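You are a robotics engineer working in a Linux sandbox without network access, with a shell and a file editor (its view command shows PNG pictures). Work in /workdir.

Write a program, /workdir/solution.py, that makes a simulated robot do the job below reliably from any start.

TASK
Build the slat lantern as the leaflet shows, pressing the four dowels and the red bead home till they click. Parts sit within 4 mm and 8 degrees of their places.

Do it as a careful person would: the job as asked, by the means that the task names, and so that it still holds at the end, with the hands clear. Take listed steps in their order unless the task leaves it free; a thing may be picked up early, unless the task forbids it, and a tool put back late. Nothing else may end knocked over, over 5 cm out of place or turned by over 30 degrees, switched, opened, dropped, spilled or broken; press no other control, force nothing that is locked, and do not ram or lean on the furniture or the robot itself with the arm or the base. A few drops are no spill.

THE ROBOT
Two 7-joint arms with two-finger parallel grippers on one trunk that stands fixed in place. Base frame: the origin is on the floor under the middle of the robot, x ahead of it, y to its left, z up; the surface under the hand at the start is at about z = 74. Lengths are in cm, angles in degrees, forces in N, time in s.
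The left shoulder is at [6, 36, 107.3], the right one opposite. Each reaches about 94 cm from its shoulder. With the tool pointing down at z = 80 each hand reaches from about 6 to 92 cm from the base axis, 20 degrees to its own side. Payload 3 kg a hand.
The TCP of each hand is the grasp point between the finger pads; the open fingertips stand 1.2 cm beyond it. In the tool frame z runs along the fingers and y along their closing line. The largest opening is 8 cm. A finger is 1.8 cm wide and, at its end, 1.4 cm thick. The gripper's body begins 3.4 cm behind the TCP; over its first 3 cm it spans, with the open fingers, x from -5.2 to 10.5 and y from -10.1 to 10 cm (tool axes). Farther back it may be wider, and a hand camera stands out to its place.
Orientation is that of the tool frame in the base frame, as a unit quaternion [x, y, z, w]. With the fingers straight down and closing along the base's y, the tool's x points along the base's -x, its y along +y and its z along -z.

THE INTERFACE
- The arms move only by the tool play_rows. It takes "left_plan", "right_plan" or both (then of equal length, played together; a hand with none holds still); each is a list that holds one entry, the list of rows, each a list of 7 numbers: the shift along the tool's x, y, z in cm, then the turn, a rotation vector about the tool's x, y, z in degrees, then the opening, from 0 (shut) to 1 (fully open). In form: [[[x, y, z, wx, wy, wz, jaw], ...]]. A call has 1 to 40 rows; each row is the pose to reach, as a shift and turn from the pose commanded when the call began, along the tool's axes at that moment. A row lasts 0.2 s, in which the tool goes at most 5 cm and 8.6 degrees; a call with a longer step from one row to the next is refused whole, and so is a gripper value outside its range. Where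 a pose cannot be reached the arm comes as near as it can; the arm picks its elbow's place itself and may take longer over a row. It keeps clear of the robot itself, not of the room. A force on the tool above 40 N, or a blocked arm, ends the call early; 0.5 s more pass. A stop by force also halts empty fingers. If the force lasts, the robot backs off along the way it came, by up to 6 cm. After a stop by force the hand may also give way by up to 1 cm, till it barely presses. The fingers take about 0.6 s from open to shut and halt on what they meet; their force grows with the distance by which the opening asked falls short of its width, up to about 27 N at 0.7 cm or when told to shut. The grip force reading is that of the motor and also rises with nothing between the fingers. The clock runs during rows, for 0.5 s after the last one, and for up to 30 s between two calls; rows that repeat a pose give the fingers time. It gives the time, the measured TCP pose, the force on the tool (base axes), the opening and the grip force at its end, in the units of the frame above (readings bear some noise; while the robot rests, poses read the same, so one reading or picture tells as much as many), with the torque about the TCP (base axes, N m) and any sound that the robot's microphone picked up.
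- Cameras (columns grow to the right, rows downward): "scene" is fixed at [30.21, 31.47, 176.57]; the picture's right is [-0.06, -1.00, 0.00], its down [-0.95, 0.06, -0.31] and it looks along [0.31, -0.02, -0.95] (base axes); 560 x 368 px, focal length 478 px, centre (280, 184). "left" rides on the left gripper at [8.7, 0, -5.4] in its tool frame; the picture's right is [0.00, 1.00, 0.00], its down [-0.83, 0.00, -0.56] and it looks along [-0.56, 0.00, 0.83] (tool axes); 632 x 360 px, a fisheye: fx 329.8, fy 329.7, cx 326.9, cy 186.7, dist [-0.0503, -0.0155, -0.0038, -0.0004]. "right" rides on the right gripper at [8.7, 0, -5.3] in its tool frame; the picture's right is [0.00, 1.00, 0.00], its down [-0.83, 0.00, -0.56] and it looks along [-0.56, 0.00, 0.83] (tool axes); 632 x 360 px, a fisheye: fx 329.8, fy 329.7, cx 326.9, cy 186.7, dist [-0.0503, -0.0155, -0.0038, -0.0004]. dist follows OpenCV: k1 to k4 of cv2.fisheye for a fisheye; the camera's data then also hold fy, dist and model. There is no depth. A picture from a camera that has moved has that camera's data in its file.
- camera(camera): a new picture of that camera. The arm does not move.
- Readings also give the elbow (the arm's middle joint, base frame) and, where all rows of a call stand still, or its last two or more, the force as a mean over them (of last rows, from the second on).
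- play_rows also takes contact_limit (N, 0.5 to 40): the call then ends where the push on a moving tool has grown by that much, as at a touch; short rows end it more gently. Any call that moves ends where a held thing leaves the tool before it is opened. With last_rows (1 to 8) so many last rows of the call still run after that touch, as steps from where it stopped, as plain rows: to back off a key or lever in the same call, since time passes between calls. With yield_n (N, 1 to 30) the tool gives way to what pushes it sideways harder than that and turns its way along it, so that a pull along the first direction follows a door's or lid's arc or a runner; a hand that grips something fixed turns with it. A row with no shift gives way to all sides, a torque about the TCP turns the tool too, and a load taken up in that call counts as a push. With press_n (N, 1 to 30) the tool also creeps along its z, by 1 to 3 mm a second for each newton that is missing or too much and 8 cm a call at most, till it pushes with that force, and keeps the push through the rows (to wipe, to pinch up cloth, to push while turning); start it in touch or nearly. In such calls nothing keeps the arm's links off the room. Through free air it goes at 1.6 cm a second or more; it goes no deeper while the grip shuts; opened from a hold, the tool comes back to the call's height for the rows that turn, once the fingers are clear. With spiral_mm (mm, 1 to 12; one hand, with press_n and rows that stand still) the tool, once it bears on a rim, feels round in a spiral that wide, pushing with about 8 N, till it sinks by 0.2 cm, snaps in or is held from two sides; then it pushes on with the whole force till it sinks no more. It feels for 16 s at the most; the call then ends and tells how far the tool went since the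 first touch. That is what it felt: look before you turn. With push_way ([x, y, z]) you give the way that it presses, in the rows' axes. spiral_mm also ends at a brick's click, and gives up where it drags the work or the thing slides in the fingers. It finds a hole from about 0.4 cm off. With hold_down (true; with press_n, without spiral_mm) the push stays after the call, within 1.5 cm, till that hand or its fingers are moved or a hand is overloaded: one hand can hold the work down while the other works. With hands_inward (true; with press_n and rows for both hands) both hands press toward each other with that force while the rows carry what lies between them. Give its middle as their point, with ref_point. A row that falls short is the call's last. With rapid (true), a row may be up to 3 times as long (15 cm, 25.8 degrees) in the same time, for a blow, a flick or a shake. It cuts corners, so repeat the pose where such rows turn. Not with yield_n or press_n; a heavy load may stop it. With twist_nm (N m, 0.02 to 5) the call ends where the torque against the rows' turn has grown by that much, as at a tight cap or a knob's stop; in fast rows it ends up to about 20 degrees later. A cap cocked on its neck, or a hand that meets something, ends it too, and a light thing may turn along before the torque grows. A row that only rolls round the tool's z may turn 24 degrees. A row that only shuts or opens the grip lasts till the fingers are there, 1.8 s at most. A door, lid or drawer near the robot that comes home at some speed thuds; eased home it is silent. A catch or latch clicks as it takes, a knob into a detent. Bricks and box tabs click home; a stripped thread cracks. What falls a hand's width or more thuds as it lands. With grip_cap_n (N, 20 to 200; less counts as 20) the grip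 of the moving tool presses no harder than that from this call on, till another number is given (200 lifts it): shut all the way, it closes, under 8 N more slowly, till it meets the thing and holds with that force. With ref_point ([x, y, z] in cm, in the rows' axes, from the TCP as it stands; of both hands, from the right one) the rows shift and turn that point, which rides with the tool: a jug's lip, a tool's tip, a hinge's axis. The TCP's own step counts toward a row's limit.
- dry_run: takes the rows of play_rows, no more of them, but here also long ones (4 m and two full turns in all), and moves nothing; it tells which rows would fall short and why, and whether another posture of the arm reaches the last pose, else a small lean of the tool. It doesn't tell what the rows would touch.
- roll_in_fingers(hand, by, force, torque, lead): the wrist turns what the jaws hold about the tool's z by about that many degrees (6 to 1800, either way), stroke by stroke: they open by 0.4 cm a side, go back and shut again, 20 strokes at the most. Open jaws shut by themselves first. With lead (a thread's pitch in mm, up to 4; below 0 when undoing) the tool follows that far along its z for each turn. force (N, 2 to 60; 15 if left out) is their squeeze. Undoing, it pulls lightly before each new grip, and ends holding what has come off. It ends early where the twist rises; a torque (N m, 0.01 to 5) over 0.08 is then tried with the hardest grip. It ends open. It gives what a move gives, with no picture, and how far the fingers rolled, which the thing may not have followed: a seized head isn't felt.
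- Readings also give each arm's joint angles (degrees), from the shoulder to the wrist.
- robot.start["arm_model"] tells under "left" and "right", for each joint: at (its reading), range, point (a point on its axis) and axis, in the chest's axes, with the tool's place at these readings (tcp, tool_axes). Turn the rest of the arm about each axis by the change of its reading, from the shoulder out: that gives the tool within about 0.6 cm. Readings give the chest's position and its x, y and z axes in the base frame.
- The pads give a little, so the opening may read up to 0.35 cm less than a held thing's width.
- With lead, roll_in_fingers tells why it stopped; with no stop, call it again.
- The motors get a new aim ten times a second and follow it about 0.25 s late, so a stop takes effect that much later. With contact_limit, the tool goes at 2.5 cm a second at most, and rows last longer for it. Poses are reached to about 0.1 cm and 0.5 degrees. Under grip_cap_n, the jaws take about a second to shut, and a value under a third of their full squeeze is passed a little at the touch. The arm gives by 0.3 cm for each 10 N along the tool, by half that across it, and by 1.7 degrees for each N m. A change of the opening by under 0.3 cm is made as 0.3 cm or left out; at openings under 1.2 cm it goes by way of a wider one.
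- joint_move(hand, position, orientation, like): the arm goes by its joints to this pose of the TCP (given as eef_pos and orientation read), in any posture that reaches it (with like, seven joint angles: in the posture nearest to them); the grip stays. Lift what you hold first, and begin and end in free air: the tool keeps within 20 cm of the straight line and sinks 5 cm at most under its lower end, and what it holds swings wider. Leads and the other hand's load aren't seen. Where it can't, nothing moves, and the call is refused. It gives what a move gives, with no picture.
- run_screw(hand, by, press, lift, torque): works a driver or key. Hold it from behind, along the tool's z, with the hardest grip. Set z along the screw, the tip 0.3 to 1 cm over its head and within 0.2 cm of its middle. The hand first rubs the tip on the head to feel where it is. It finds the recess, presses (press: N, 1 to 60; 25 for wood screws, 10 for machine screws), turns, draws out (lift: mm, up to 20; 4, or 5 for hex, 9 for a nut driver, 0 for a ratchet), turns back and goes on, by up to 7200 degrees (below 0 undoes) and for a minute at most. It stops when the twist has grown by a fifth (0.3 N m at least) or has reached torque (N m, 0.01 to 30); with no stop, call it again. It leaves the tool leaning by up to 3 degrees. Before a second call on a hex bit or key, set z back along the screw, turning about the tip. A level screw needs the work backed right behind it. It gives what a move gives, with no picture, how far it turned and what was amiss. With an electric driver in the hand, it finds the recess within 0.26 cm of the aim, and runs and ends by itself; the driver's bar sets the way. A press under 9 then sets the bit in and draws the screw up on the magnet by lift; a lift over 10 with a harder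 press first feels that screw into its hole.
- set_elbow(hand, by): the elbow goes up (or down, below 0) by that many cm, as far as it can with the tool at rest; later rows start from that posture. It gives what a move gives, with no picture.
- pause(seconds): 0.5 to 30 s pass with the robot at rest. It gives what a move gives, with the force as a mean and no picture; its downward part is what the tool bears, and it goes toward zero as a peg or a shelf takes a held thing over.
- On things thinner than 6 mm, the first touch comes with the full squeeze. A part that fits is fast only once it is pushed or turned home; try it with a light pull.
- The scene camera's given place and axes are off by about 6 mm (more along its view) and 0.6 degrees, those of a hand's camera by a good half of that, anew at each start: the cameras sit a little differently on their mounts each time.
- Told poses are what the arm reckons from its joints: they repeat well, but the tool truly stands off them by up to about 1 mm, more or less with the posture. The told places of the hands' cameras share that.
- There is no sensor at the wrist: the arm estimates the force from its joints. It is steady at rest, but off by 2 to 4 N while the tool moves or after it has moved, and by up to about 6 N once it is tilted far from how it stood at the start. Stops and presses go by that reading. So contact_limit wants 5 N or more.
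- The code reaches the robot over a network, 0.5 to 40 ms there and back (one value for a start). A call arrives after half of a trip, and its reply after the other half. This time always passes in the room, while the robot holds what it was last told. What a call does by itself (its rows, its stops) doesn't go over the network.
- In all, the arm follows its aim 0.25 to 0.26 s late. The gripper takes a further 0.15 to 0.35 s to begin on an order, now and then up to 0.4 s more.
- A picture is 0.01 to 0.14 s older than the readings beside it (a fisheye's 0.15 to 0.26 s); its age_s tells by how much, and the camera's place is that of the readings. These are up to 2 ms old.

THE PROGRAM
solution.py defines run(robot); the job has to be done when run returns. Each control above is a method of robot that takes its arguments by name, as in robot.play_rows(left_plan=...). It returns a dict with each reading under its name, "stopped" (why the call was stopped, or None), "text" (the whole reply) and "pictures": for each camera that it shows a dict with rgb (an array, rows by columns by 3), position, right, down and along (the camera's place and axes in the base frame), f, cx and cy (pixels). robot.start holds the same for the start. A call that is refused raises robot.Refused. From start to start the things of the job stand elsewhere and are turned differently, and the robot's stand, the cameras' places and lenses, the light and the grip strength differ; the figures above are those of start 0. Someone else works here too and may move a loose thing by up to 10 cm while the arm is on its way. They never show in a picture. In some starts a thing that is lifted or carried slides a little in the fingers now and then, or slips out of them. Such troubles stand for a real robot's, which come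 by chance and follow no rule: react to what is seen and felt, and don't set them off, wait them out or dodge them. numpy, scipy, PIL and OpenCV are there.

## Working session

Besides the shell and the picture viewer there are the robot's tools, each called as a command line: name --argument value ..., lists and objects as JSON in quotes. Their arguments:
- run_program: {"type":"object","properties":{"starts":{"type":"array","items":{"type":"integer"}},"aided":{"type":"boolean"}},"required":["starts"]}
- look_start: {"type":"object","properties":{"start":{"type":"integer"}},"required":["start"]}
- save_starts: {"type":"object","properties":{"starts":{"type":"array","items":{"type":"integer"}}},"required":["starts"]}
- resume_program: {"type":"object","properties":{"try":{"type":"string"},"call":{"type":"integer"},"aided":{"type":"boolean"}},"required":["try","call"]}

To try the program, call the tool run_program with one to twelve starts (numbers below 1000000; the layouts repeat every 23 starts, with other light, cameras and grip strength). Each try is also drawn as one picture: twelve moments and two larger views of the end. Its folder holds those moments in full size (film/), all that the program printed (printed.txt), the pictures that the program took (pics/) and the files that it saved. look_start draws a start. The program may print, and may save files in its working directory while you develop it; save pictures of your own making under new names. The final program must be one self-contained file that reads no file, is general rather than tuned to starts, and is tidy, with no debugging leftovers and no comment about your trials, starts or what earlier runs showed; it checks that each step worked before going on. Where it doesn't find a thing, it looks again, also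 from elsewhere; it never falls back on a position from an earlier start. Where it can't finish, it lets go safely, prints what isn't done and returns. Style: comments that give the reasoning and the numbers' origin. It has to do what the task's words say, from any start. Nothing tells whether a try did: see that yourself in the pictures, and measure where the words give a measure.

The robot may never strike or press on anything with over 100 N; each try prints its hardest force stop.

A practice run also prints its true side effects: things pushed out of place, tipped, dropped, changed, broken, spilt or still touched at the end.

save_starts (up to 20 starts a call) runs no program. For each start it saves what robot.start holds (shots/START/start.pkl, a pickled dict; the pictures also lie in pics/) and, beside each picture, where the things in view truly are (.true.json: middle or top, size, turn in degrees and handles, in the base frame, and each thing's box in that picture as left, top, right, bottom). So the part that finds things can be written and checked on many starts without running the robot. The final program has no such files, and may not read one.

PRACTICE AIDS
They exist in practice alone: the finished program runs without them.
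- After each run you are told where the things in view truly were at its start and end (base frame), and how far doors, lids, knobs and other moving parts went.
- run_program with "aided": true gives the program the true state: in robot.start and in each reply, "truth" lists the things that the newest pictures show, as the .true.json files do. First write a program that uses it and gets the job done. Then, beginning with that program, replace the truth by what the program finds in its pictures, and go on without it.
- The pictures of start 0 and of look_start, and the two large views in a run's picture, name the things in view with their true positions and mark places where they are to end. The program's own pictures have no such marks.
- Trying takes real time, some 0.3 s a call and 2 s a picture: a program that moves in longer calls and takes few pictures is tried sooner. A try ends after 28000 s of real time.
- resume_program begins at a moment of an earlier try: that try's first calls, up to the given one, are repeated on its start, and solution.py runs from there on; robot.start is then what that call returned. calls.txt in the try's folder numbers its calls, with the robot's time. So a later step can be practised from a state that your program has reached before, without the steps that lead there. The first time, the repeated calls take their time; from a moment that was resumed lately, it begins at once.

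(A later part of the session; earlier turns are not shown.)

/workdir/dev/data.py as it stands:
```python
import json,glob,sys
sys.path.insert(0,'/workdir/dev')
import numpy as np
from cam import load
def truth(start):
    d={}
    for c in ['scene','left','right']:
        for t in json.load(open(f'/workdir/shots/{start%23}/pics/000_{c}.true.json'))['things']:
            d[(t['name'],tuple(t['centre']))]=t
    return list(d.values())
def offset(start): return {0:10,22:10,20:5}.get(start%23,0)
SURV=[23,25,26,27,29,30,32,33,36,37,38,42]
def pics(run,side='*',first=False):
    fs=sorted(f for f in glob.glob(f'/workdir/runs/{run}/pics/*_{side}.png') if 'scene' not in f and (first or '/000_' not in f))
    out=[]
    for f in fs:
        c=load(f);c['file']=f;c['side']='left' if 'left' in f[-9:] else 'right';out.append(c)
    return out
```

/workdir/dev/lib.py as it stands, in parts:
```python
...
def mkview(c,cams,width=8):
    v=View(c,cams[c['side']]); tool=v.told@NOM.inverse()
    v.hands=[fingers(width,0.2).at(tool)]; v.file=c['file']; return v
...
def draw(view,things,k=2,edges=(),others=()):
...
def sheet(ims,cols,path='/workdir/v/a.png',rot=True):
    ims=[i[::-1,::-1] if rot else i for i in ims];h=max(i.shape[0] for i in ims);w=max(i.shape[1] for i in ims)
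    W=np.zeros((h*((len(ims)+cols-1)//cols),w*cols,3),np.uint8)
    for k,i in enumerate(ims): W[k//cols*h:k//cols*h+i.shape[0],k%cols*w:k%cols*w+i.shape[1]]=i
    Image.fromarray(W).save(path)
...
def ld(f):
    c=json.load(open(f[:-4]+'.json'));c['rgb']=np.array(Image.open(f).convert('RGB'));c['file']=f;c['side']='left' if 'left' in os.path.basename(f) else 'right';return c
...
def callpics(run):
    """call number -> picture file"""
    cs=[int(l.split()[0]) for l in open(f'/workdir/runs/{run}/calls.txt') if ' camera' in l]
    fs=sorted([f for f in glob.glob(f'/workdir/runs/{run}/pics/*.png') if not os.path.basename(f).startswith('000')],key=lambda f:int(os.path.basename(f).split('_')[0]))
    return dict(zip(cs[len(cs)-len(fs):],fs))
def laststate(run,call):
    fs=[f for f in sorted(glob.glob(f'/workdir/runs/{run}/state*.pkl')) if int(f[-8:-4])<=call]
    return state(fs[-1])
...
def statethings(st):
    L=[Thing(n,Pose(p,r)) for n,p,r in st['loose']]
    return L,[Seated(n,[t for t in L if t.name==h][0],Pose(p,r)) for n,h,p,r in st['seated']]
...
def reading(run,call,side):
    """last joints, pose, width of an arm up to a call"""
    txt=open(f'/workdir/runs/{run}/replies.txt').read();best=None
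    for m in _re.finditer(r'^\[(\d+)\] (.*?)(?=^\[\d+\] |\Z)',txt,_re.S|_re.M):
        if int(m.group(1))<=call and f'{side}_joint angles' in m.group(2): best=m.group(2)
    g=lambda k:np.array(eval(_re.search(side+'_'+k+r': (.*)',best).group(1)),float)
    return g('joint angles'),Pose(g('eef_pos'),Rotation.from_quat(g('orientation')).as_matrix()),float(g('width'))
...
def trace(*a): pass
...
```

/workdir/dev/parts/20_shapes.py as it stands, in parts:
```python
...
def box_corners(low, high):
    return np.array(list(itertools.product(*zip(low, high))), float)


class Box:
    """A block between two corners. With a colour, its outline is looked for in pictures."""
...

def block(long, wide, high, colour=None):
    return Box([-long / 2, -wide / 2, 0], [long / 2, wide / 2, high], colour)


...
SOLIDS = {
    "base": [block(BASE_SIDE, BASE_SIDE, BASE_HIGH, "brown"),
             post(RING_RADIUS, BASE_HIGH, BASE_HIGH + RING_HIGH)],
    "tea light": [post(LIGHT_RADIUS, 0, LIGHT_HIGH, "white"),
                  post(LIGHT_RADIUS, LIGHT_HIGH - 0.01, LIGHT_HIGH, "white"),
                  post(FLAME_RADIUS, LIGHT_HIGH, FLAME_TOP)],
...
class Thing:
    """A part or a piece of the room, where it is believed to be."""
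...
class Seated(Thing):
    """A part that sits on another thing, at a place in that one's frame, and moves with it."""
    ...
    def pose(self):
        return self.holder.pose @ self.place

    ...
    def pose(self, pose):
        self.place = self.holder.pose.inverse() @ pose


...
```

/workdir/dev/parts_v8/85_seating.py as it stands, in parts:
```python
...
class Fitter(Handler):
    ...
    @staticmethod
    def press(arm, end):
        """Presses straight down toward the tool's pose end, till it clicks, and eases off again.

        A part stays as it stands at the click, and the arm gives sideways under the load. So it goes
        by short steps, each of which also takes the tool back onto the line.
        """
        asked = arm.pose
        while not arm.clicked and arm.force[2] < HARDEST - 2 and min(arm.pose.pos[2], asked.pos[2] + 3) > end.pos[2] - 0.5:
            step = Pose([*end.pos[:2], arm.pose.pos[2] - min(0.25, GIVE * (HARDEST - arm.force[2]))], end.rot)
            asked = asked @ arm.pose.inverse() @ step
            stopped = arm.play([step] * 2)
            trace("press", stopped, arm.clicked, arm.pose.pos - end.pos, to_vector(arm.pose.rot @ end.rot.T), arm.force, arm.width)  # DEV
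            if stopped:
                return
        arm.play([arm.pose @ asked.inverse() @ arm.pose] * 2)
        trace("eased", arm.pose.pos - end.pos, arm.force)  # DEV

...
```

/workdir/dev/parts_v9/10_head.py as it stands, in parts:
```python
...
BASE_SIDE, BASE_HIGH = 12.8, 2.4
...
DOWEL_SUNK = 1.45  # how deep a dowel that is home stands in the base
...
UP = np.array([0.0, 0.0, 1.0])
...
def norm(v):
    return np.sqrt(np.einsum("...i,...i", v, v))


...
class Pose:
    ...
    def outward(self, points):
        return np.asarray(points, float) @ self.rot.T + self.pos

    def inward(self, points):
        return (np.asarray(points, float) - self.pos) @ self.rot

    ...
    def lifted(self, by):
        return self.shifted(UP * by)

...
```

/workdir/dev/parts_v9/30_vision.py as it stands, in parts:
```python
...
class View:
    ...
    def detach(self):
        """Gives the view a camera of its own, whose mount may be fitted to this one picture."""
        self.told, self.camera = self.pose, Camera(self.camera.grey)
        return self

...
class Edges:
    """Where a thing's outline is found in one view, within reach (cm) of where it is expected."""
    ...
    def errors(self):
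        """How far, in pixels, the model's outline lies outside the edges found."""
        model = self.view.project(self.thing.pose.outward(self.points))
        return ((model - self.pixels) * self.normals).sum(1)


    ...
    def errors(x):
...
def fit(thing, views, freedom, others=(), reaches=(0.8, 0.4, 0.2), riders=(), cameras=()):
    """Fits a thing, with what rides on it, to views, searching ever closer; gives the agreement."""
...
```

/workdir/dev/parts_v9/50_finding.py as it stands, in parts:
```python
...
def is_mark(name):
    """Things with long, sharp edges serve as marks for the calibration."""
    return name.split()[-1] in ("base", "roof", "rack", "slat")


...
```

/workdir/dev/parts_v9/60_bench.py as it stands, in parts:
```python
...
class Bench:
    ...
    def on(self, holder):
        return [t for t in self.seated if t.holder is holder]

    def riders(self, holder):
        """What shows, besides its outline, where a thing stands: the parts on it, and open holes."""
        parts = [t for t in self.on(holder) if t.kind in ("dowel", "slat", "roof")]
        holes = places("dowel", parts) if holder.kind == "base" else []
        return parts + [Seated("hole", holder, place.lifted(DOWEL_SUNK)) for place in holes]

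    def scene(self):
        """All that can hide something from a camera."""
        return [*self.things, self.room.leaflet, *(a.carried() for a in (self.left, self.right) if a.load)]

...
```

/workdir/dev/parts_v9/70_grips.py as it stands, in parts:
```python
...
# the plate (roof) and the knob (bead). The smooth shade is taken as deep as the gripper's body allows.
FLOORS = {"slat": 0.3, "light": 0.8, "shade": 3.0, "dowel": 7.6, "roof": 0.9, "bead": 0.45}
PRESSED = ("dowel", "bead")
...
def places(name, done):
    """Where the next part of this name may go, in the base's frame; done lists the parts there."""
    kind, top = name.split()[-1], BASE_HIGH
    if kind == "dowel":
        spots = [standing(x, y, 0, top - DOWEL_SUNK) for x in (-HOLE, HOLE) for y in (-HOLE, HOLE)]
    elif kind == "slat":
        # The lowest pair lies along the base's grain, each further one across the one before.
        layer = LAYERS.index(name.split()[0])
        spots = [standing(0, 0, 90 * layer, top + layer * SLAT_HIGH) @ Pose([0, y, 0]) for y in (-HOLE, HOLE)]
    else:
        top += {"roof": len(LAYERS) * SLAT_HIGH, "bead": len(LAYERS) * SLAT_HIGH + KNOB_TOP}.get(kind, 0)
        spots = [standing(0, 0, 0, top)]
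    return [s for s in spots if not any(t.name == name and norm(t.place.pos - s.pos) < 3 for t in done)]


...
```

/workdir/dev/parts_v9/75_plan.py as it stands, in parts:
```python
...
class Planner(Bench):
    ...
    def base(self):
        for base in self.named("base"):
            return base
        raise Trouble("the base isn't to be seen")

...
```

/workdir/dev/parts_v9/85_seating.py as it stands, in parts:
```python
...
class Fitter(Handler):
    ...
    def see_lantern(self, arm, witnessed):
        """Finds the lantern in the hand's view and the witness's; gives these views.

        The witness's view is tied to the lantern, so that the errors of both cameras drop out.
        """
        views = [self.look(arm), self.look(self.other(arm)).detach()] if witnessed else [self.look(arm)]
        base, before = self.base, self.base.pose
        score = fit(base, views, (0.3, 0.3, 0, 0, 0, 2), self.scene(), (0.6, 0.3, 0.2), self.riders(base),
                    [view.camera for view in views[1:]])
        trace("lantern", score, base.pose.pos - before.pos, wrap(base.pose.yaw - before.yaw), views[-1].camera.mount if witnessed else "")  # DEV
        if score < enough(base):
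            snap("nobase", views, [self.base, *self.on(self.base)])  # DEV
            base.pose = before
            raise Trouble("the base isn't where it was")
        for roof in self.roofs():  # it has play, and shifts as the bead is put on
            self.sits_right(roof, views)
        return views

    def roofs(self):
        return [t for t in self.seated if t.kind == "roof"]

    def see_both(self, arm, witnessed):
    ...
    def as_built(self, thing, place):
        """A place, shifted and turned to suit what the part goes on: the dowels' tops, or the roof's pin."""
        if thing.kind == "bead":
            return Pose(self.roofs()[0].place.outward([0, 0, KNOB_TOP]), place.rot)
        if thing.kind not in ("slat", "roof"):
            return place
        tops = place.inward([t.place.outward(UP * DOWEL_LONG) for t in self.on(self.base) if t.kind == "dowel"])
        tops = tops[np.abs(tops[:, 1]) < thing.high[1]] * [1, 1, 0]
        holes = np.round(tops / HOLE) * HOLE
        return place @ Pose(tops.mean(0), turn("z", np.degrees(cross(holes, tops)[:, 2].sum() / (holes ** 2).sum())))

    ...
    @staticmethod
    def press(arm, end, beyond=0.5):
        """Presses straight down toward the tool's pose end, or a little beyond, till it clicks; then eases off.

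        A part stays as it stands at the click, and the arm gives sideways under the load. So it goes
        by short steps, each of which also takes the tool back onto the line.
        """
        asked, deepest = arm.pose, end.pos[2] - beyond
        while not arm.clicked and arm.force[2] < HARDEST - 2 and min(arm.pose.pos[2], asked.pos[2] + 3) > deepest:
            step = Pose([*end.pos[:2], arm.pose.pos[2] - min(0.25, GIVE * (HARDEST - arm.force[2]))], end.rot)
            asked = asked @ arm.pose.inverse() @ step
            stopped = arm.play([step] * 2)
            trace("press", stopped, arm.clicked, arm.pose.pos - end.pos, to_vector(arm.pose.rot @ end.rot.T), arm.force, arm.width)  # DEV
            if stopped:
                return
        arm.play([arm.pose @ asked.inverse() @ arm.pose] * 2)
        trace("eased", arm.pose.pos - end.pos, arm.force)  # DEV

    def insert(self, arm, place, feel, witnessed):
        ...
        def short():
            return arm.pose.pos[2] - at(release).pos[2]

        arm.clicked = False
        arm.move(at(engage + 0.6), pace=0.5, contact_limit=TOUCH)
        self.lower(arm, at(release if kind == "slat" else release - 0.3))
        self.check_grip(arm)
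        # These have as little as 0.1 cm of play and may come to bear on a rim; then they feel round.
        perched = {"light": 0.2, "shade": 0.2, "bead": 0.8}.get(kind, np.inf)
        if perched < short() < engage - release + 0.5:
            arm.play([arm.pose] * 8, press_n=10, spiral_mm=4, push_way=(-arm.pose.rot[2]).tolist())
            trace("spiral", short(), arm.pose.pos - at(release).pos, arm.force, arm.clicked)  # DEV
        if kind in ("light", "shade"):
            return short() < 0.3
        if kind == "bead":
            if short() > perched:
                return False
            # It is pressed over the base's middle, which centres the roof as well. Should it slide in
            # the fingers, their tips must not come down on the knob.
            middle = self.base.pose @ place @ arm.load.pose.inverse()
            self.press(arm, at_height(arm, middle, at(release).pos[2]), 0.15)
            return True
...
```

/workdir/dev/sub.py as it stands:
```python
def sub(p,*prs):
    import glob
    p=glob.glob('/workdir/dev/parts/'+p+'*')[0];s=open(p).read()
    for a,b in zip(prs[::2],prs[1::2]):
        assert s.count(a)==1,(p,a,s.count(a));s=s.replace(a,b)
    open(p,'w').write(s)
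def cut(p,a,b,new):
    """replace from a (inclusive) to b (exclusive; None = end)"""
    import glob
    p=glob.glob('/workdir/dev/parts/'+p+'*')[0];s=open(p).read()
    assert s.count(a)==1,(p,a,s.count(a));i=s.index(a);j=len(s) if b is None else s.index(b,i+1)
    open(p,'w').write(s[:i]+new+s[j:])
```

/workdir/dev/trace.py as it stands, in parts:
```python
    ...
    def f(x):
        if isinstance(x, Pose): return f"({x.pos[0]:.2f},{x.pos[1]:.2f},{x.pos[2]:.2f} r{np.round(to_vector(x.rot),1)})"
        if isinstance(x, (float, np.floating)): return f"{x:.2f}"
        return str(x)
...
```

```bash
cd /workdir/dev; cat > t_cham.py <<'E'
from lib import *
def eased(long,wide,high,colour,lo,hi):
    b=block(long,wide,high,colour)
    b.corners=np.vstack([box_corners([-long/2+d,-wide/2+d,z],[long/2-d,wide/2-d,z])[::2] for d,z in ((lo,0),(0,lo),(0,high-hi),(hi,high))])
    return b
rows=[]
for run in sorted(glob.glob('/workdir/runs/033_start*'))[:10]:
    run=os.path.basename(run)
    first=int(sorted(glob.glob(f'/workdir/runs/{run}/state*.pkl'))[0][-8:-4])
    st,cams=laststate(run,first); L,S=statethings(st)
    cp=callpics(run); views=[mkview(ld(cp[k]),cams) for k in cp if k<=first]
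    for t in L:
        if not is_mark(t.name): continue
        for v in views:
            if norm(t.middle-v.pose.pos)>45: continue
            e=Edges(t,v,0.3,L+S)
            if not len(e.points): continue
            P=t.pose.outward(e.points); d=norm(P-v.pose.pos); r=e.errors()*d/v.focal[0]
            own=e.points; eye=t.pose.inward(v.pose.pos)
            # angle of the ray in the plane across the edge
            ax=np.where(np.abs(np.abs(own[:,0])-t.solids[0].high[0])<0.01,0,1)
            ray=eye-own; ang=np.degrees(np.arctan2(np.abs(ray[np.arange(len(ray)),ax]),ray[:,2]))
            for ri,z,a,di in zip(r,own[:,2],ang,d):
                kind=0 if z<0.01 else 1 if z>t.solids[0].high[2]-0.01 else 2
                rows.append((['base','slat','roof','rack'].index(t.kind),kind,a,ri,di))
R=np.array(rows)
for k,n in enumerate(['base','slat','roof','rack']):
    for e,en in enumerate(['bottom','top','vert']):
        m=(R[:,0]==k)&(R[:,1]==e)
        print(n,en,' '.join('%d:%.3f(%d)'%(a,np.median(R[mm,3]),mm.sum()) for a in range(0,70,10) for mm in [m&(R[:,2]>=a)&(R[:,2]<a+10)] if mm.sum()>20))
E
python3 t_cham.py
```

```text
base bottom 0:0.020(513) 10:0.030(1073) 20:0.063(1028) 30:0.076(319)
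base top 0:-0.013(312) 10:0.008(511) 20:0.017(559) 30:0.039(893) 40:0.026(1687) 50:0.070(41)
base vert 0:0.023(36) 10:0.009(121) 20:0.007(106) 30:0.000(81) 40:0.007(69)
slat bottom 0:0.032(2555) 10:0.022(1359) 20:0.021(1354) 30:0.033(1182) 40:0.022(1278) 50:0.030(489)
slat top 0:0.007(2049) 10:0.011(2095) 20:0.019(1645) 30:0.021(1337) 40:0.022(1252) 50:0.027(807)
slat vert 0:0.017(199) 10:0.023(215) 20:0.022(261) 30:0.024(270) 40:0.036(151)
roof bottom 0:0.033(505) 10:0.098(295) 20:0.132(97) 40:-0.060(41)
roof top 0:0.009(574) 10:-0.002(455) 20:0.001(565) 30:0.009(456) 40:-0.000(77) 50:-0.003(72)
roof vert 
rack bottom 0:-0.079(30) 10:0.046(163) 20:0.014(172) 30:0.031(769) 40:0.023(388)
rack top 0:-0.001(71) 10:0.008(79) 20:0.019(258) 30:0.051(390) 40:0.023(503) 50:0.002(24)
rack vert 0:0.006(92) 10:0.026(40) 20:0.021(81)
```

```bash
cd /workdir/dev; cat > t_cham2.py <<'E'
from lib import *
import re
def eased(long,wide,high,colour,lo,hi):
    b=block(long,wide,high,colour)
    b.corners=np.vstack([box_corners([-long/2+d,-wide/2+d,z],[long/2-d,wide/2-d,z])[::2] for d,z in ((lo,0),(0,lo),(0,high-hi),(hi,high))])
    return b
for run in sorted(glob.glob('/workdir/runs/033_start*')):
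    run=os.path.basename(run)
    calls=[int(m) for m in re.findall(r'^\[(\d+)\] sits dowel',open(f'/workdir/runs/{run}/trace.txt').read(),re.M)]
    cp=callpics(run); out=[]
    for c,rid in ((0,True),(0,False),(0.13,False)):
        SOLIDS['base'][0]=eased(12.8,12.8,2.4,'brown',c,c*0.6)
        tops=[]
        for call in calls[:4]:
            st,cams=laststate(run,call); L,S=statethings(st); base=[t for t in L if t.name=='base'][0]
            ks=[k for k in cp if k<=call][-2:]
            views=[mkview(ld(cp[k]),cams,reading(run,k,ld(cp[k])['side'])[2]) for k in ks]; views[1].detach()
            parts=[t for t in S if t.holder is base and t.kind=='dowel']
            holes=[Seated('hole',base,p.lifted(DOWEL_SUNK)) for p in places('dowel',parts)]
            fit(base,views,(.3,.3,0,0,0,2),L+S,(.6,.3,.2),(parts if rid else [])+holes,[views[1].camera])
            t=parts[-1]; tw=Thing('dowel',t.pose); s=fit(tw,views,(.1,.1,0,1.5,1.5,0),[o for o in L+S if o is not t],(.5,.3,.2))
            n=base.pose@min(places('dowel',[]),key=lambda p:norm(p.pos-t.place.pos))
            tops.append(np.r_[(tw.pose.outward(UP*10.2)-n.pos)[:2],(tw.pose.outward(UP*1.45)-n.pos)[:2]])
        out.append(np.mean(tops,0).round(2))
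    print(run,*out)
E
python3 t_cham2.py
```

```text
033_start151 [ 0.02 -0.05 -0.02  0.  ] [ 0.07 -0.07 -0.01 -0.01] [ 0.06 -0.06 -0.   -0.  ]
033_start152 [ 0.01 -0.01  0.01 -0.01] [ 0.05 -0.03  0.04 -0.02] [ 0.02 -0.01  0.03 -0.01]
033_start153 [ 0.07 -0.04 -0.01  0.01] [ 0.14 -0.08  0.03 -0.03] [ 0.1  -0.06  0.01 -0.02]
033_start154 [ 0.03 -0.02  0.    0.  ] [ 0.07 -0.04  0.03 -0.02] [ 0.03 -0.03  0.01 -0.01]
033_start155 [-0.01 -0.04  0.02 -0.01] [ 0.03 -0.06  0.05 -0.02] [ 0.   -0.03  0.03  0.01]
033_start156 [-0.06 -0.09  0.06  0.04] [-0.04 -0.11  0.08  0.01] [-0.07 -0.09  0.05  0.02]
033_start157 [ 0.01 -0.01  0.01  0.  ] [ 0.08 -0.02  0.04 -0.01] [ 0.03 -0.01  0.01  0.  ]
033_start158 [-0.04  0.    0.04 -0.01] [-0.03 -0.01  0.05 -0.02] [-0.07 -0.    0.02 -0.01]
033_start159 [ 0.03 -0.03  0.01 -0.  ] [ 0.06 -0.06  0.04 -0.03] [ 0.03 -0.04  0.01 -0.02]
033_start160 [ 0.02 -0.04  0.04 -0.02] [ 0.03 -0.06  0.04 -0.04] [ 0.   -0.05  0.01 -0.02]
033_start161 [ 0.07  0.   -0.04  0.  ] [ 0.07 -0.   -0.02 -0.01] [ 0.06  0.   -0.05 -0.  ]
033_start162 [-0.   -0.01  0.02 -0.  ] [ 0.03 -0.03  0.03 -0.03] [-0.01 -0.01  0.01 -0.01]
```

```bash
cd /workdir/dev; cat > t_roof.py <<'E'
from lib import *
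import re
ims=[]
for run in sorted(glob.glob('/workdir/runs/033_start*')):
    run=os.path.basename(run)
    calls=[int(m) for m in re.findall(r'^\[(\d+)\] load bead',open(f'/workdir/runs/{run}/trace.txt').read(),re.M)]
    if not calls: continue
    call=calls[0]; cp=callpics(run); out=[]
    st,cams=laststate(run,call); v=mkview(ld(cp[call]),cams,2.0)
    for thin in (0,1):
        SOLIDS['roof'][0]=Box([-5.6,-5.6,0.39*thin],[5.6,5.6,0.4],'wood')
        L,S=statethings(st); base=[t for t in L if t.name=='base'][0]; roof=[t for t in S if t.name=='roof'][0]
        tw=Thing('roof',roof.pose); s=fit(tw,[v],(0.15, 0.15, 0.15, 0.5, 0.5, 1),[o for o in L+S if o is not roof],(.5,.3,.2))
        out+=[round(s,2),(tw.pose.pos-roof.pose.pos).round(2)]
        if len(ims)<4 and not thin: ims.append(draw(v,[tw],2,[Edges(tw,v,.2,[o for o in L+S if o is not roof])])[:,200:1100])
    print(run,*out)
sheet(ims,2)
E
python3 t_roof.py
```

```text
033_start151 0.73 [-0.03  0.08  0.02] 0.7 [-0.21  0.14  0.05]
033_start152 0.83 [ 0.02 -0.   -0.01] 0.82 [-0.08 -0.02  0.01]
033_start153 0.72 [ 0.01 -0.02 -0.01] 0.72 [-0.08 -0.03  0.02]
033_start154 0.71 [-0.    0.    0.01] 0.71 [-0.06 -0.01  0.03]
033_start155 0.62 [ 0.01 -0.02 -0.01] 0.58 [-0.09 -0.03  0.01]
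033_start157 0.73 [ 0.05  0.02 -0.01] 0.76 [-0.01  0.01  0.01]
033_start158 0.74 [0.05 0.04 0.04] 0.74 [-0.04  0.03  0.06]
033_start159 0.7 [-0.02  0.01 -0.04] 0.7 [-0.11 -0.01 -0.02]
033_start160 0.65 [-0.05  0.01 -0.02] 0.64 [-0.14  0.    0.  ]
033_start161 0.77 [0.01 0.02 0.07] 0.76 [-0.07  0.01  0.09]
033_start162 0.73 [ 0.    0.03 -0.  ] 0.74 [-0.09  0.01  0.02]
```

View /workdir/v/a.png

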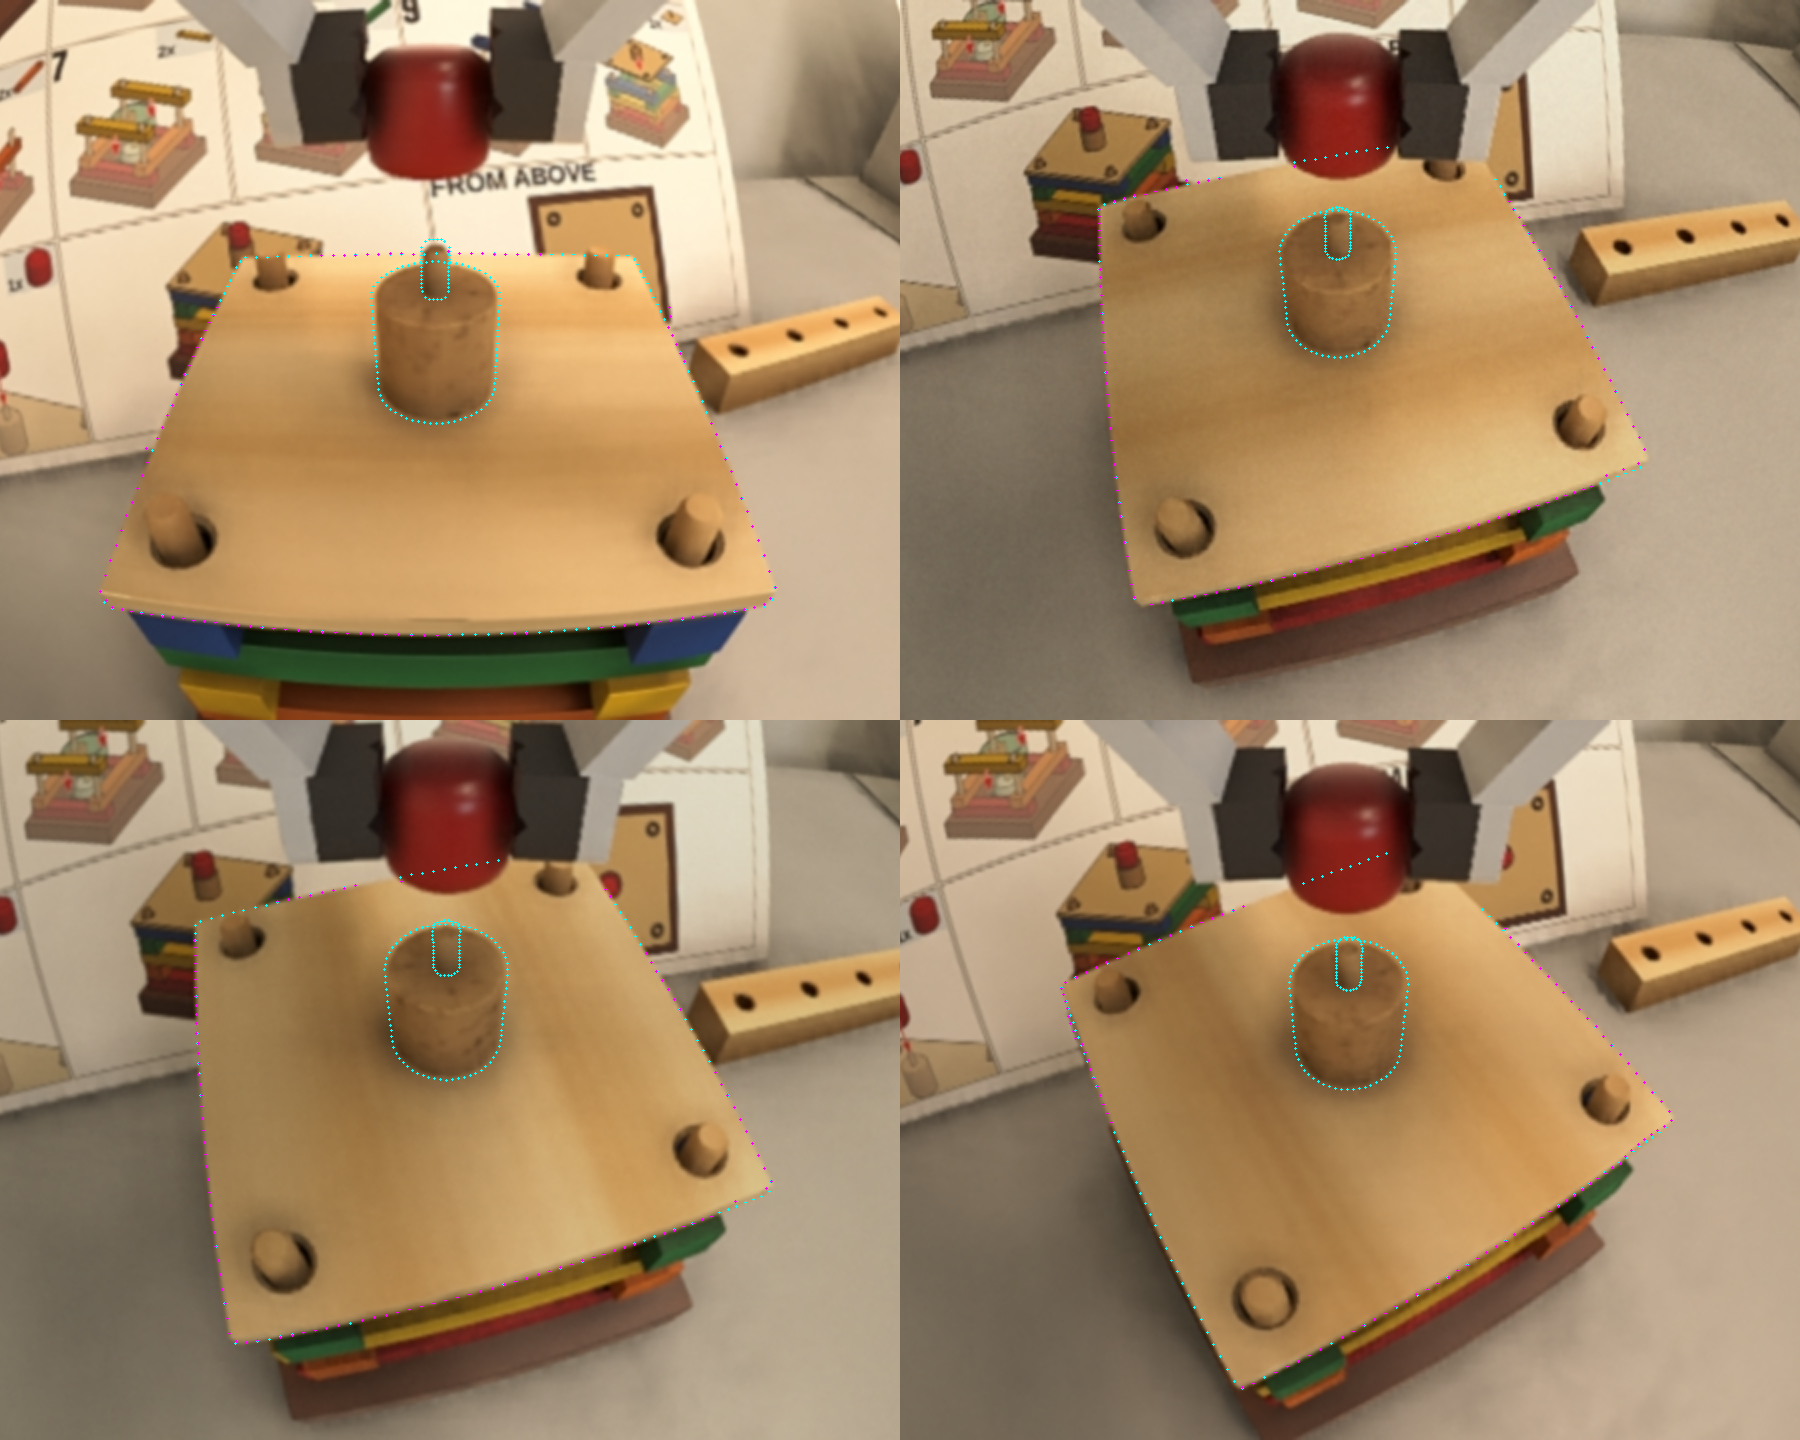

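```bash
cd /workdir; for r in runs/029_start* runs/030_start* runs/031_start* runs/033_start*; do awk '/aim/{a=1} /load bead/{b=1} b&&/lower/{print; b=0; c=1; next} c&&/spiral/{print "      " $0} /press/{c=0}' $r/trace.txt | sed 's/stopped in row \([0-9]*\).*as the tool got/STOP/' | cut -c1-90; done; grep -n "def entry" -A14 dev/parts/*.py; grep -n "def aim_height" -A8 dev/parts/*.py
```

```text
[493] lower STOP [ 0.06 -0.03  0.36] [-1.3 -0.3  2.4] 1.96
[409] lower STOP [-0.01 -0.03  0.46] [-0.3  0.2  0.8] 1.96
[375] lower STOP [-0.01  0.04  0.43] [-0.1  1.1  0.8] 2.03
[487] lower STOP [-0.02  0.01  0.97] [-0.2  0.4  0.7] 2.00
[394] lower STOP [-0.01  0.02  1.12] [-0.7  0.3  0.8] 1.99
      [395] spiral 0.15 [-0.01 -0.01  0.15] [ 0.3 -0.6  3.3] False
[431] lower None [0.03 0.02 0.39] [-1.7 -0.7  5.7] 1.97
[396] lower STOP [-0.01  0.    0.43] [-0.3 -0.4  0.7] 1.98
[404] lower STOP [-0.02  0.01  1.  ] [-1.3  1.4 -0.8] 1.98
[398] lower STOP [-0.04  0.04  1.11] [0.6 0.7 0.4] 1.96
      [399] spiral 0.06 [-0.08 -0.08  0.06] [1.2 0.4 2.1] True
[488] lower STOP [0.03 0.04 1.11] [ 1.9  2.5 -1.5] 2.02
      [489] spiral -0.01 [ 0.01  0.07 -0.01] [-0.3 -0.4 -1.1] True
[400] lower STOP [ 0.04 -0.    1.12] [-1.2 -1.6  0.5] 1.96
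      [401] spiral 0.14 [ 0.   -0.02  0.14] [-2.2 -1.4  1.7] False
[375] lower STOP [0.01 0.04 1.15] [ 2.3  0.1 -0.9] 1.95
      [376] spiral 0.16 [-0.05  0.06  0.16] [-0.9  1.3  0.3] False
[368] lower STOP [ 0.   -0.01  1.13] [-1.4 -0.1 -0.2] 1.96
      [369] spiral 0.02 [-0.14 -0.03  0.02] [0.4 1.2 0. ] True
[438] lower STOP [ 0.01 -0.    0.35] [ 0.7 -0.7  1.3] 2.01
[396] lower STOP [0.03 0.   1.11] [ 1.4 -0.8 -1.5] 1.98
      [397] spiral 0.13 [-0.04 -0.04  0.13] [0.  0.6 1.4] False
[460] lower STOP [0.03 0.01 1.11] [-1.7 -2.1  2.2] 2.01
      [461] spiral -0.10 [-0.18  0.25 -0.1 ] [-2.7 -8.6 12.9] False
[442] lower STOP [ 0.04 -0.05  0.41] [0.1 1.3 2.2] 2.00
[479] lower None [0.03 0.04 0.43] [-0.4 -0.1  6.1] 1.98
[429] lower STOP [0.   0.01 1.21] [0.2 0.8 2.8] 1.96
      [430] spiral 0.17 [-0.11 -0.05  0.17] [-1.3  1.5  3.5] False
[439] lower STOP [-0.02  0.04  0.44] [-0.9 -0.8  1.3] 1.99
[559] lower STOP [ 0.03 -0.02  1.09] [ 1.3 -1.  -0.2] 1.97
[441] lower STOP [-0.03 -0.    0.42] [ 1.2 -0.2 -0.5] 1.95
[396] lower STOP [-0.01 -0.04  1.12] [ 1.  -0.3  0.5] 2.00
      [397] spiral 0.02 [ 0.19 -0.11  0.02] [0.7 0.3 1.7] True
[409] lower STOP [-0.04  0.03  0.44] [ 0.  -0.8  0.2] 2.00
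[432] lower STOP [-0.03 -0.01  0.91] [ 1.4  0.  -1.9] 1.95
[409] lower STOP [-0.01 -0.03  1.14] [1.2 1.5 0.2] 1.96
      [410] spiral 0.00 [-0.08 -0.01  0.  ] [0.8 1.7 1.5] True
[431] lower STOP [ 0.01 -0.01  1.09] [-3.4 -1.2  0.2] 1.97
[386] lower STOP [0.   0.05 0.43] [4.1 0.4 2. ] 1.98
[426] lower STOP [0.03 0.01 1.13] [2.5 0.2 1.9] 2.03
      [427] spiral 0.04 [-0.55  0.16  0.04] [ 6.3 -1.3  9.2] False
[471] lower STOP [ 0.01 -0.01  1.13] [-0.2  0.6  1.5] 1.98
      [472] spiral -0.03 [-0.15  0.28 -0.03] [-3.8 -1.6  9.5] False
[388] lower STOP [0.02 0.02 0.44] [0.5 0.1 2.4] 1.99
[444] lower STOP [ 0.05 -0.03  1.22] [-0.3 -1.  -1.4] 1.96
      [445] spiral 0.14 [-0.12 -0.18  0.14] [-0.9 -0.9  0.2] False
[418] lower STOP [0.02 0.03 1.1 ] [0.1 0.5 1.3] 1.98
[444] lower STOP [0.07 0.01 1.13] [ 2.4 -1.7  0.9] 1.98
      [445] spiral 0.12 [-0.18 -0.1   0.12] [ 2.8 -2.4  0.3] False
[388] lower None [ 0.   -0.03  0.45] [-0.3  1.7  6.9] 2.00
[382] lower STOP [-0.02  0.01  1.12] [-1.5 -0.1 -0.2] 1.97
      [383] spiral 0.17 [0.3  0.18 0.17] [-6.4  3.9  7.2] False
[400] lower STOP [-0.02  0.05  0.44] [ 0.  -0.7  3.1] 1.99
[411] lower STOP [ 0.   -0.01  0.42] [1.4 1.1 1.7] 1.98
[443] lower STOP [ 0.05 -0.01  1.21] [1.4 0.1 0.4] 1.95
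      [444] spiral 0.18 [-0.01 -0.03  0.18] [0.7 0.9 2. ] False
[416] lower None [0.01 0.02 0.37] [-1.5  0.2  6.1] 1.99
[475] lower STOP [ 0.02 -0.03  1.1 ] [-0.8  0.5  0.5] 2.01
      [476] spiral 0.05 [0.15 0.08 0.05] [-0.9  0.8  1.9] True
[424] lower STOP [0.01 0.09 0.4 ] [ 0.9 -0.8 -1.3] 1.99
[474] lower STOP [-0.01 -0.02  0.37] [-1.8  1.2  1. ] 1.98
[423] lower STOP [0.   0.02 0.44] [0.9 1.7 1. ] 1.98
dev/parts/70_grips.py:201:def entry(name):
dev/parts/70_grips.py-202-    """How high over the base's foot a part is when it begins to engage, and when it is let go.
dev/parts/70_grips.py-203-
dev/parts/70_grips.py-204-    A slat is let go on the dowels as soon as the inner finger comes to the shade's rim.
dev/parts/70_grips.py-205-    """
dev/parts/70_grips.py-206-    kind, seat = name.split()[-1], places(name, [])[0].pos[2]
dev/parts/70_grips.py-207-    if kind == "slat":
dev/parts/70_grips.py-208-        return DOWEL_TOP, BASE_HIGH + SHADE_HIGH
dev/parts/70_grips.py-209-    return {"light": BASE_HIGH + RING_HIGH, "shade": BASE_HIGH + FLAME_TOP, "dowel": BASE_HIGH,
dev/parts/70_grips.py-210-            "roof": DOWEL_TOP, "bead": seat + PIN_TOP - KNOB_TOP}[kind], seat
dev/parts/75_plan.py:9:def aim_height(name):
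dev/parts/75_plan.py-10-    """How high over the base's foot a part is lined up: still clear of it, should it slide."""
dev/parts/75_plan.py-11-    return entry(name)[0] + slide_of(name) + 0.5
dev/parts/75_plan.py-12-
dev/parts/75_plan.py-13-
dev/parts/75_plan.py-14-def rests_for(thing):
dev/parts/75_plan.py-15-    """How a thing may be put down, the best first, each with a cost.
dev/parts/75_plan.py-16-
dev/parts/75_plan.py-17-    One grip turns a thing by a quarter at the most, about the closing line. So a slat that has
```

```bash
cd /workdir/dev; cat > t_roof2.py <<'E'
from lib import *
import re
def eased(long,wide,high,colour,lo,hi):
    b=block(long,wide,high,colour)
    b.corners=np.vstack([box_corners([-long/2+d,-wide/2+d,z],[long/2-d,wide/2-d,z])[::2] for d,z in ((lo,0),(0,lo),(0,high-hi),(hi,high))])
    return b
SOLIDS['base'][0]=eased(12.8,12.8,2.4,'brown',.13,.08)
for run in sorted(glob.glob('/workdir/runs/033_start*')):
    run=os.path.basename(run); txt=open(f'/workdir/runs/{run}/trace.txt').read()
    calls=[int(m) for m in re.findall(r'^\[(\d+)\] load bead',txt,re.M)]
    if not calls: continue
    cp=callpics(run); out=[]
    for call,w in ((calls[0],2.0),(int(re.findall(r'^\[(\d+)\] sits bead',txt,re.M)[0]),2.8)):
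      st,cams=laststate(run,calls[0]); v=mkview(ld(cp[call]),cams,w)
      for kinds in (('dowel','slat','roof'),('slat',),()):
        L,S=statethings(st); base=[t for t in L if t.name=='base'][0]; roof=[t for t in S if t.name=='roof'][0]
        s0=fit(base,[v],(.3,.3,0,0,0,2),L+S,(.6,.3,.2),[t for t in S if t.holder is base and t.kind in kinds])
        tw=Thing('roof',roof.pose); s=fit(tw,[v],(0.15, 0.15, 0.15, 0.5, 0.5, 1),[o for o in L+S if o is not roof],(.5,.3,.2))
        out+=['%.2f[%5.2f %5.2f]'%(s0,*(tw.pose.pos-base.pose.pos)[:2])]
      out+=['|']
    print(run[-3:],*out)
E
python3 t_roof2.py
```

```text
151 0.62[ 0.00 -0.00] 0.88[-0.04 -0.10] 0.00[-0.02  0.07] | 0.46[ 0.11 -0.05] 0.71[ 0.08 -0.20] 0.00[ 0.13 -0.04] |
152 0.66[ 0.00 -0.01] 0.62[ 0.02 -0.06] 0.74[-0.02 -0.02] | 0.64[ 0.12 -0.01] 0.84[ 0.16 -0.11] 0.95[ 0.12 -0.07] |
153 0.63[ 0.05  0.00] 0.66[ 0.07 -0.04] 0.80[ 0.00  0.03] | 0.51[ 0.16 -0.00] 0.74[ 0.18 -0.18] 0.74[ 0.17 -0.13] |
154 0.59[ 0.04 -0.00] 0.73[ 0.10 -0.04] 0.50[ 0.05 -0.04] | 0.67[ 0.08 -0.01] 0.80[ 0.12 -0.09] 0.90[ 0.09 -0.10] |
155 0.48[-0.05 -0.02] 0.50[-0.06 -0.09] 0.67[-0.22  0.06] | 0.66[-0.01 -0.01] 0.68[ 0.04 -0.11] 0.70[-0.02 -0.06] |
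157 0.73[ 0.05  0.02] 0.86[ 0.06  0.02] 1.00[ 0.03  0.05] | 0.56[ 0.12  0.01] 0.68[ 0.15 -0.07] 0.53[ 0.13 -0.02] |
158 0.60[-0.04 -0.01] 0.58[-0.06 -0.01] 0.78[-0.22  0.12] | 0.71[ 0.01 -0.01] 0.76[ 0.04 -0.03] 0.93[-0.05  0.01] |
159 0.61[ 0.05 -0.00] 0.67[ 0.06 -0.05] 0.85[ 0.07 -0.05] | 0.52[ 0.28  0.02] 0.82[ 0.28 -0.01] 0.68[ 0.29 -0.01] |
160 0.49[ 0.01  0.01] 0.50[ 0.00 -0.11] 0.80[-0.15  0.01] | 0.68[-0.00  0.01] 0.68[-0.01 -0.02] 0.90[-0.11  0.03] |
161 0.62[ 0.11 -0.00] 0.82[ 0.14 -0.02] 0.88[ 0.09  0.04] | 0.74[ 0.06 -0.00] 0.84[ 0.10 -0.10] 0.93[ 0.06 -0.04] |
162 0.58[ 0.03 -0.00] 0.57[ 0.05 -0.02] 0.76[ 0.07 -0.04] | 0.65[ 0.08 -0.00] 0.66[ 0.13 -0.08] 0.88[ 0.13 -0.07] |
```

```bash
cd /workdir/dev; cat sub.py; python3 - <<'E'
from sub import *
sub('20','''def block(long, wide, high, colour=None):
    return Box([-long / 2, -wide / 2, 0], [long / 2, wide / 2, high], colour)
''','''def block(long, wide, high, colour=None, eased=0.0):
    """A block on its foot. Level edges that are eased draw its outline in."""
    box = Box([-long / 2, -wide / 2, 0], [long / 2, wide / 2, high], colour)
    if eased:
        box.corners = np.vstack([box_corners(box.low + d, box.high - d) for d in ([eased, eased, 0], UP * eased)])
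    return box
''','block(BASE_SIDE, BASE_SIDE, BASE_HIGH, "brown"),','block(BASE_SIDE, BASE_SIDE, BASE_HIGH, "brown", eased=0.11),')
sub('85','''        score = fit(base, views, (0.3, 0.3, 0, 0, 0, 2), self.scene(), (0.6, 0.3, 0.2), self.riders(base),
                    [view.camera for view in views[1:]])
''','''        firm = [t for t in self.riders(base) if t.kind != "roof"]  # the roof shifts as the bead is put on
        score = fit(base, views, (0.3, 0.3, 0, 0, 0, 2), self.scene(), (0.6, 0.3, 0.2), firm,
                    [view.camera for view in views[1:]])
''','''        for roof in self.roofs():  # it has play, and shifts as the bead is put on
''','''        for roof in self.built("roof"):
''','''    def roofs(self):
        return [t for t in self.seated if t.kind == "roof"]
''','''    def built(self, kind):
        return [t for t in self.on(self.base) if t.kind == kind]
''','self.roofs()[0].place.outward','self.built("roof")[0].place.outward',
'''for t in self.on(self.base) if t.kind == "dowel"])''','''for t in self.built("dowel")])''',
'def press(arm, end, beyond=0.5):','def press(arm, end):','end.pos[2] - beyond','end.pos[2] - 0.5',
'''"bead": 0.8}''','''"bead": 0.45}''')
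cut('85','''        if kind in ("light", "shade"):
            return short() < 0.3''','''        if kind == "dowel":
            if short() > engage''','''        # The bead is pressed afterward: if it slid in the grip, the fingertips would strike the knob.
        if kind in ("light", "shade", "bead"):
            return short() < perched + 0.1
''')
E
sed -n '/def insert/,/def seat/p' parts/85_seating.py; grep -n "roofs\|def base" -A3 parts/*.py; grep -n "def approach" -B2 -A12 parts/70_grips.py
```

```text
def sub(p,*prs):
    import glob
    p=glob.glob('/workdir/dev/parts/'+p+'*')[0];s=open(p).read()
    for a,b in zip(prs[::2],prs[1::2]):
        assert s.count(a)==1,(p,a,s.count(a));s=s.replace(a,b)
    open(p,'w').write(s)
def cut(p,a,b,new):
    """replace from a (inclusive) to b (exclusive; None = end)"""
    import glob
    p=glob.glob('/workdir/dev/parts/'+p+'*')[0];s=open(p).read()
    assert s.count(a)==1,(p,a,s.count(a));i=s.index(a);j=len(s) if b is None else s.index(b,i+1)
    open(p,'w').write(s[:i]+new+s[j:])
    def insert(self, arm, place, feel, witnessed):
        """Lowers the load into its place, aiming off by feel; tells whether it went in."""
        kind, (engage, release) = arm.load.kind, entry(arm.load.name)

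        def at(height):
            return self.over(arm, place, height).shifted(feel)

        def short():
            return arm.pose.pos[2] - at(release).pos[2]

        arm.clicked = False
        arm.move(at(engage + 0.6), pace=0.5, contact_limit=TOUCH)
        self.lower(arm, at(release if kind == "slat" else release - 0.3))
        self.check_grip(arm)
        # These have as little as 0.1 cm of play and may come to bear on a rim; then they feel round.
        perched = {"light": 0.2, "shade": 0.2, "bead": 0.45}.get(kind, np.inf)
        if perched < short() < engage - release + 0.5:
            arm.play([arm.pose] * 8, press_n=10, spiral_mm=4, push_way=(-arm.pose.rot[2]).tolist())
            trace("spiral", short(), arm.pose.pos - at(release).pos, arm.force, arm.clicked)  # DEV
        # The bead is pressed afterward: if it slid in the grip, the fingertips would strike the knob.
        if kind in ("light", "shade", "bead"):
            return short() < perched + 0.1
        if kind == "dowel":
            if short() > engage - release - 0.1:
                return False
            self.press(arm, self.over(arm, place, release))
            if arm.clicked:
                return True
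        elif short() > 0.45:
            return False
        # The part may have given way in the fingers instead, so a picture has to confirm it.
        self.see_both(arm, witnessed)
        foot = place.inverse() @ self.base.pose.inverse() @ arm.carried().pose
        trace("in", foot, foot.tilt)  # DEV
        deepest = engage - 0.3 if kind == "dowel" else release + 0.6
        return norm(foot.pos[:2]) < 0.7 and place.pos[2] + foot.pos[2] < deepest

    def seat(self, arm):
parts/75_plan.py:54:    def base(self):
parts/75_plan.py-55-        for base in self.named("base"):
parts/75_plan.py-56-            return base
parts/75_plan.py-57-        raise Trouble("the base isn't to be seen")
171-
172-
173:def approach(pose):
174-    """The way to a grip, along the fingers; the thing is in the middle of the picture all along it."""
175-    return [pose @ Pose([0, 0, -HOVER * share]) for share in (1, 0.6, 0.3, 0)]
176-
177-
178-def lift_off(thing, pose):
179-    """Where the hand rises to from a grip: straight up, a dowel till it is out of its hole."""
180-    return pose.lifted(2.8 if thing.kind == "dowel" else 1.0)
181-
182-
183-def places(name, done):
184-    """Where the next part of this name may go, in the base's frame; done lists the parts there."""
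185-    kind, top = name.split()[-1], BASE_HIGH
```

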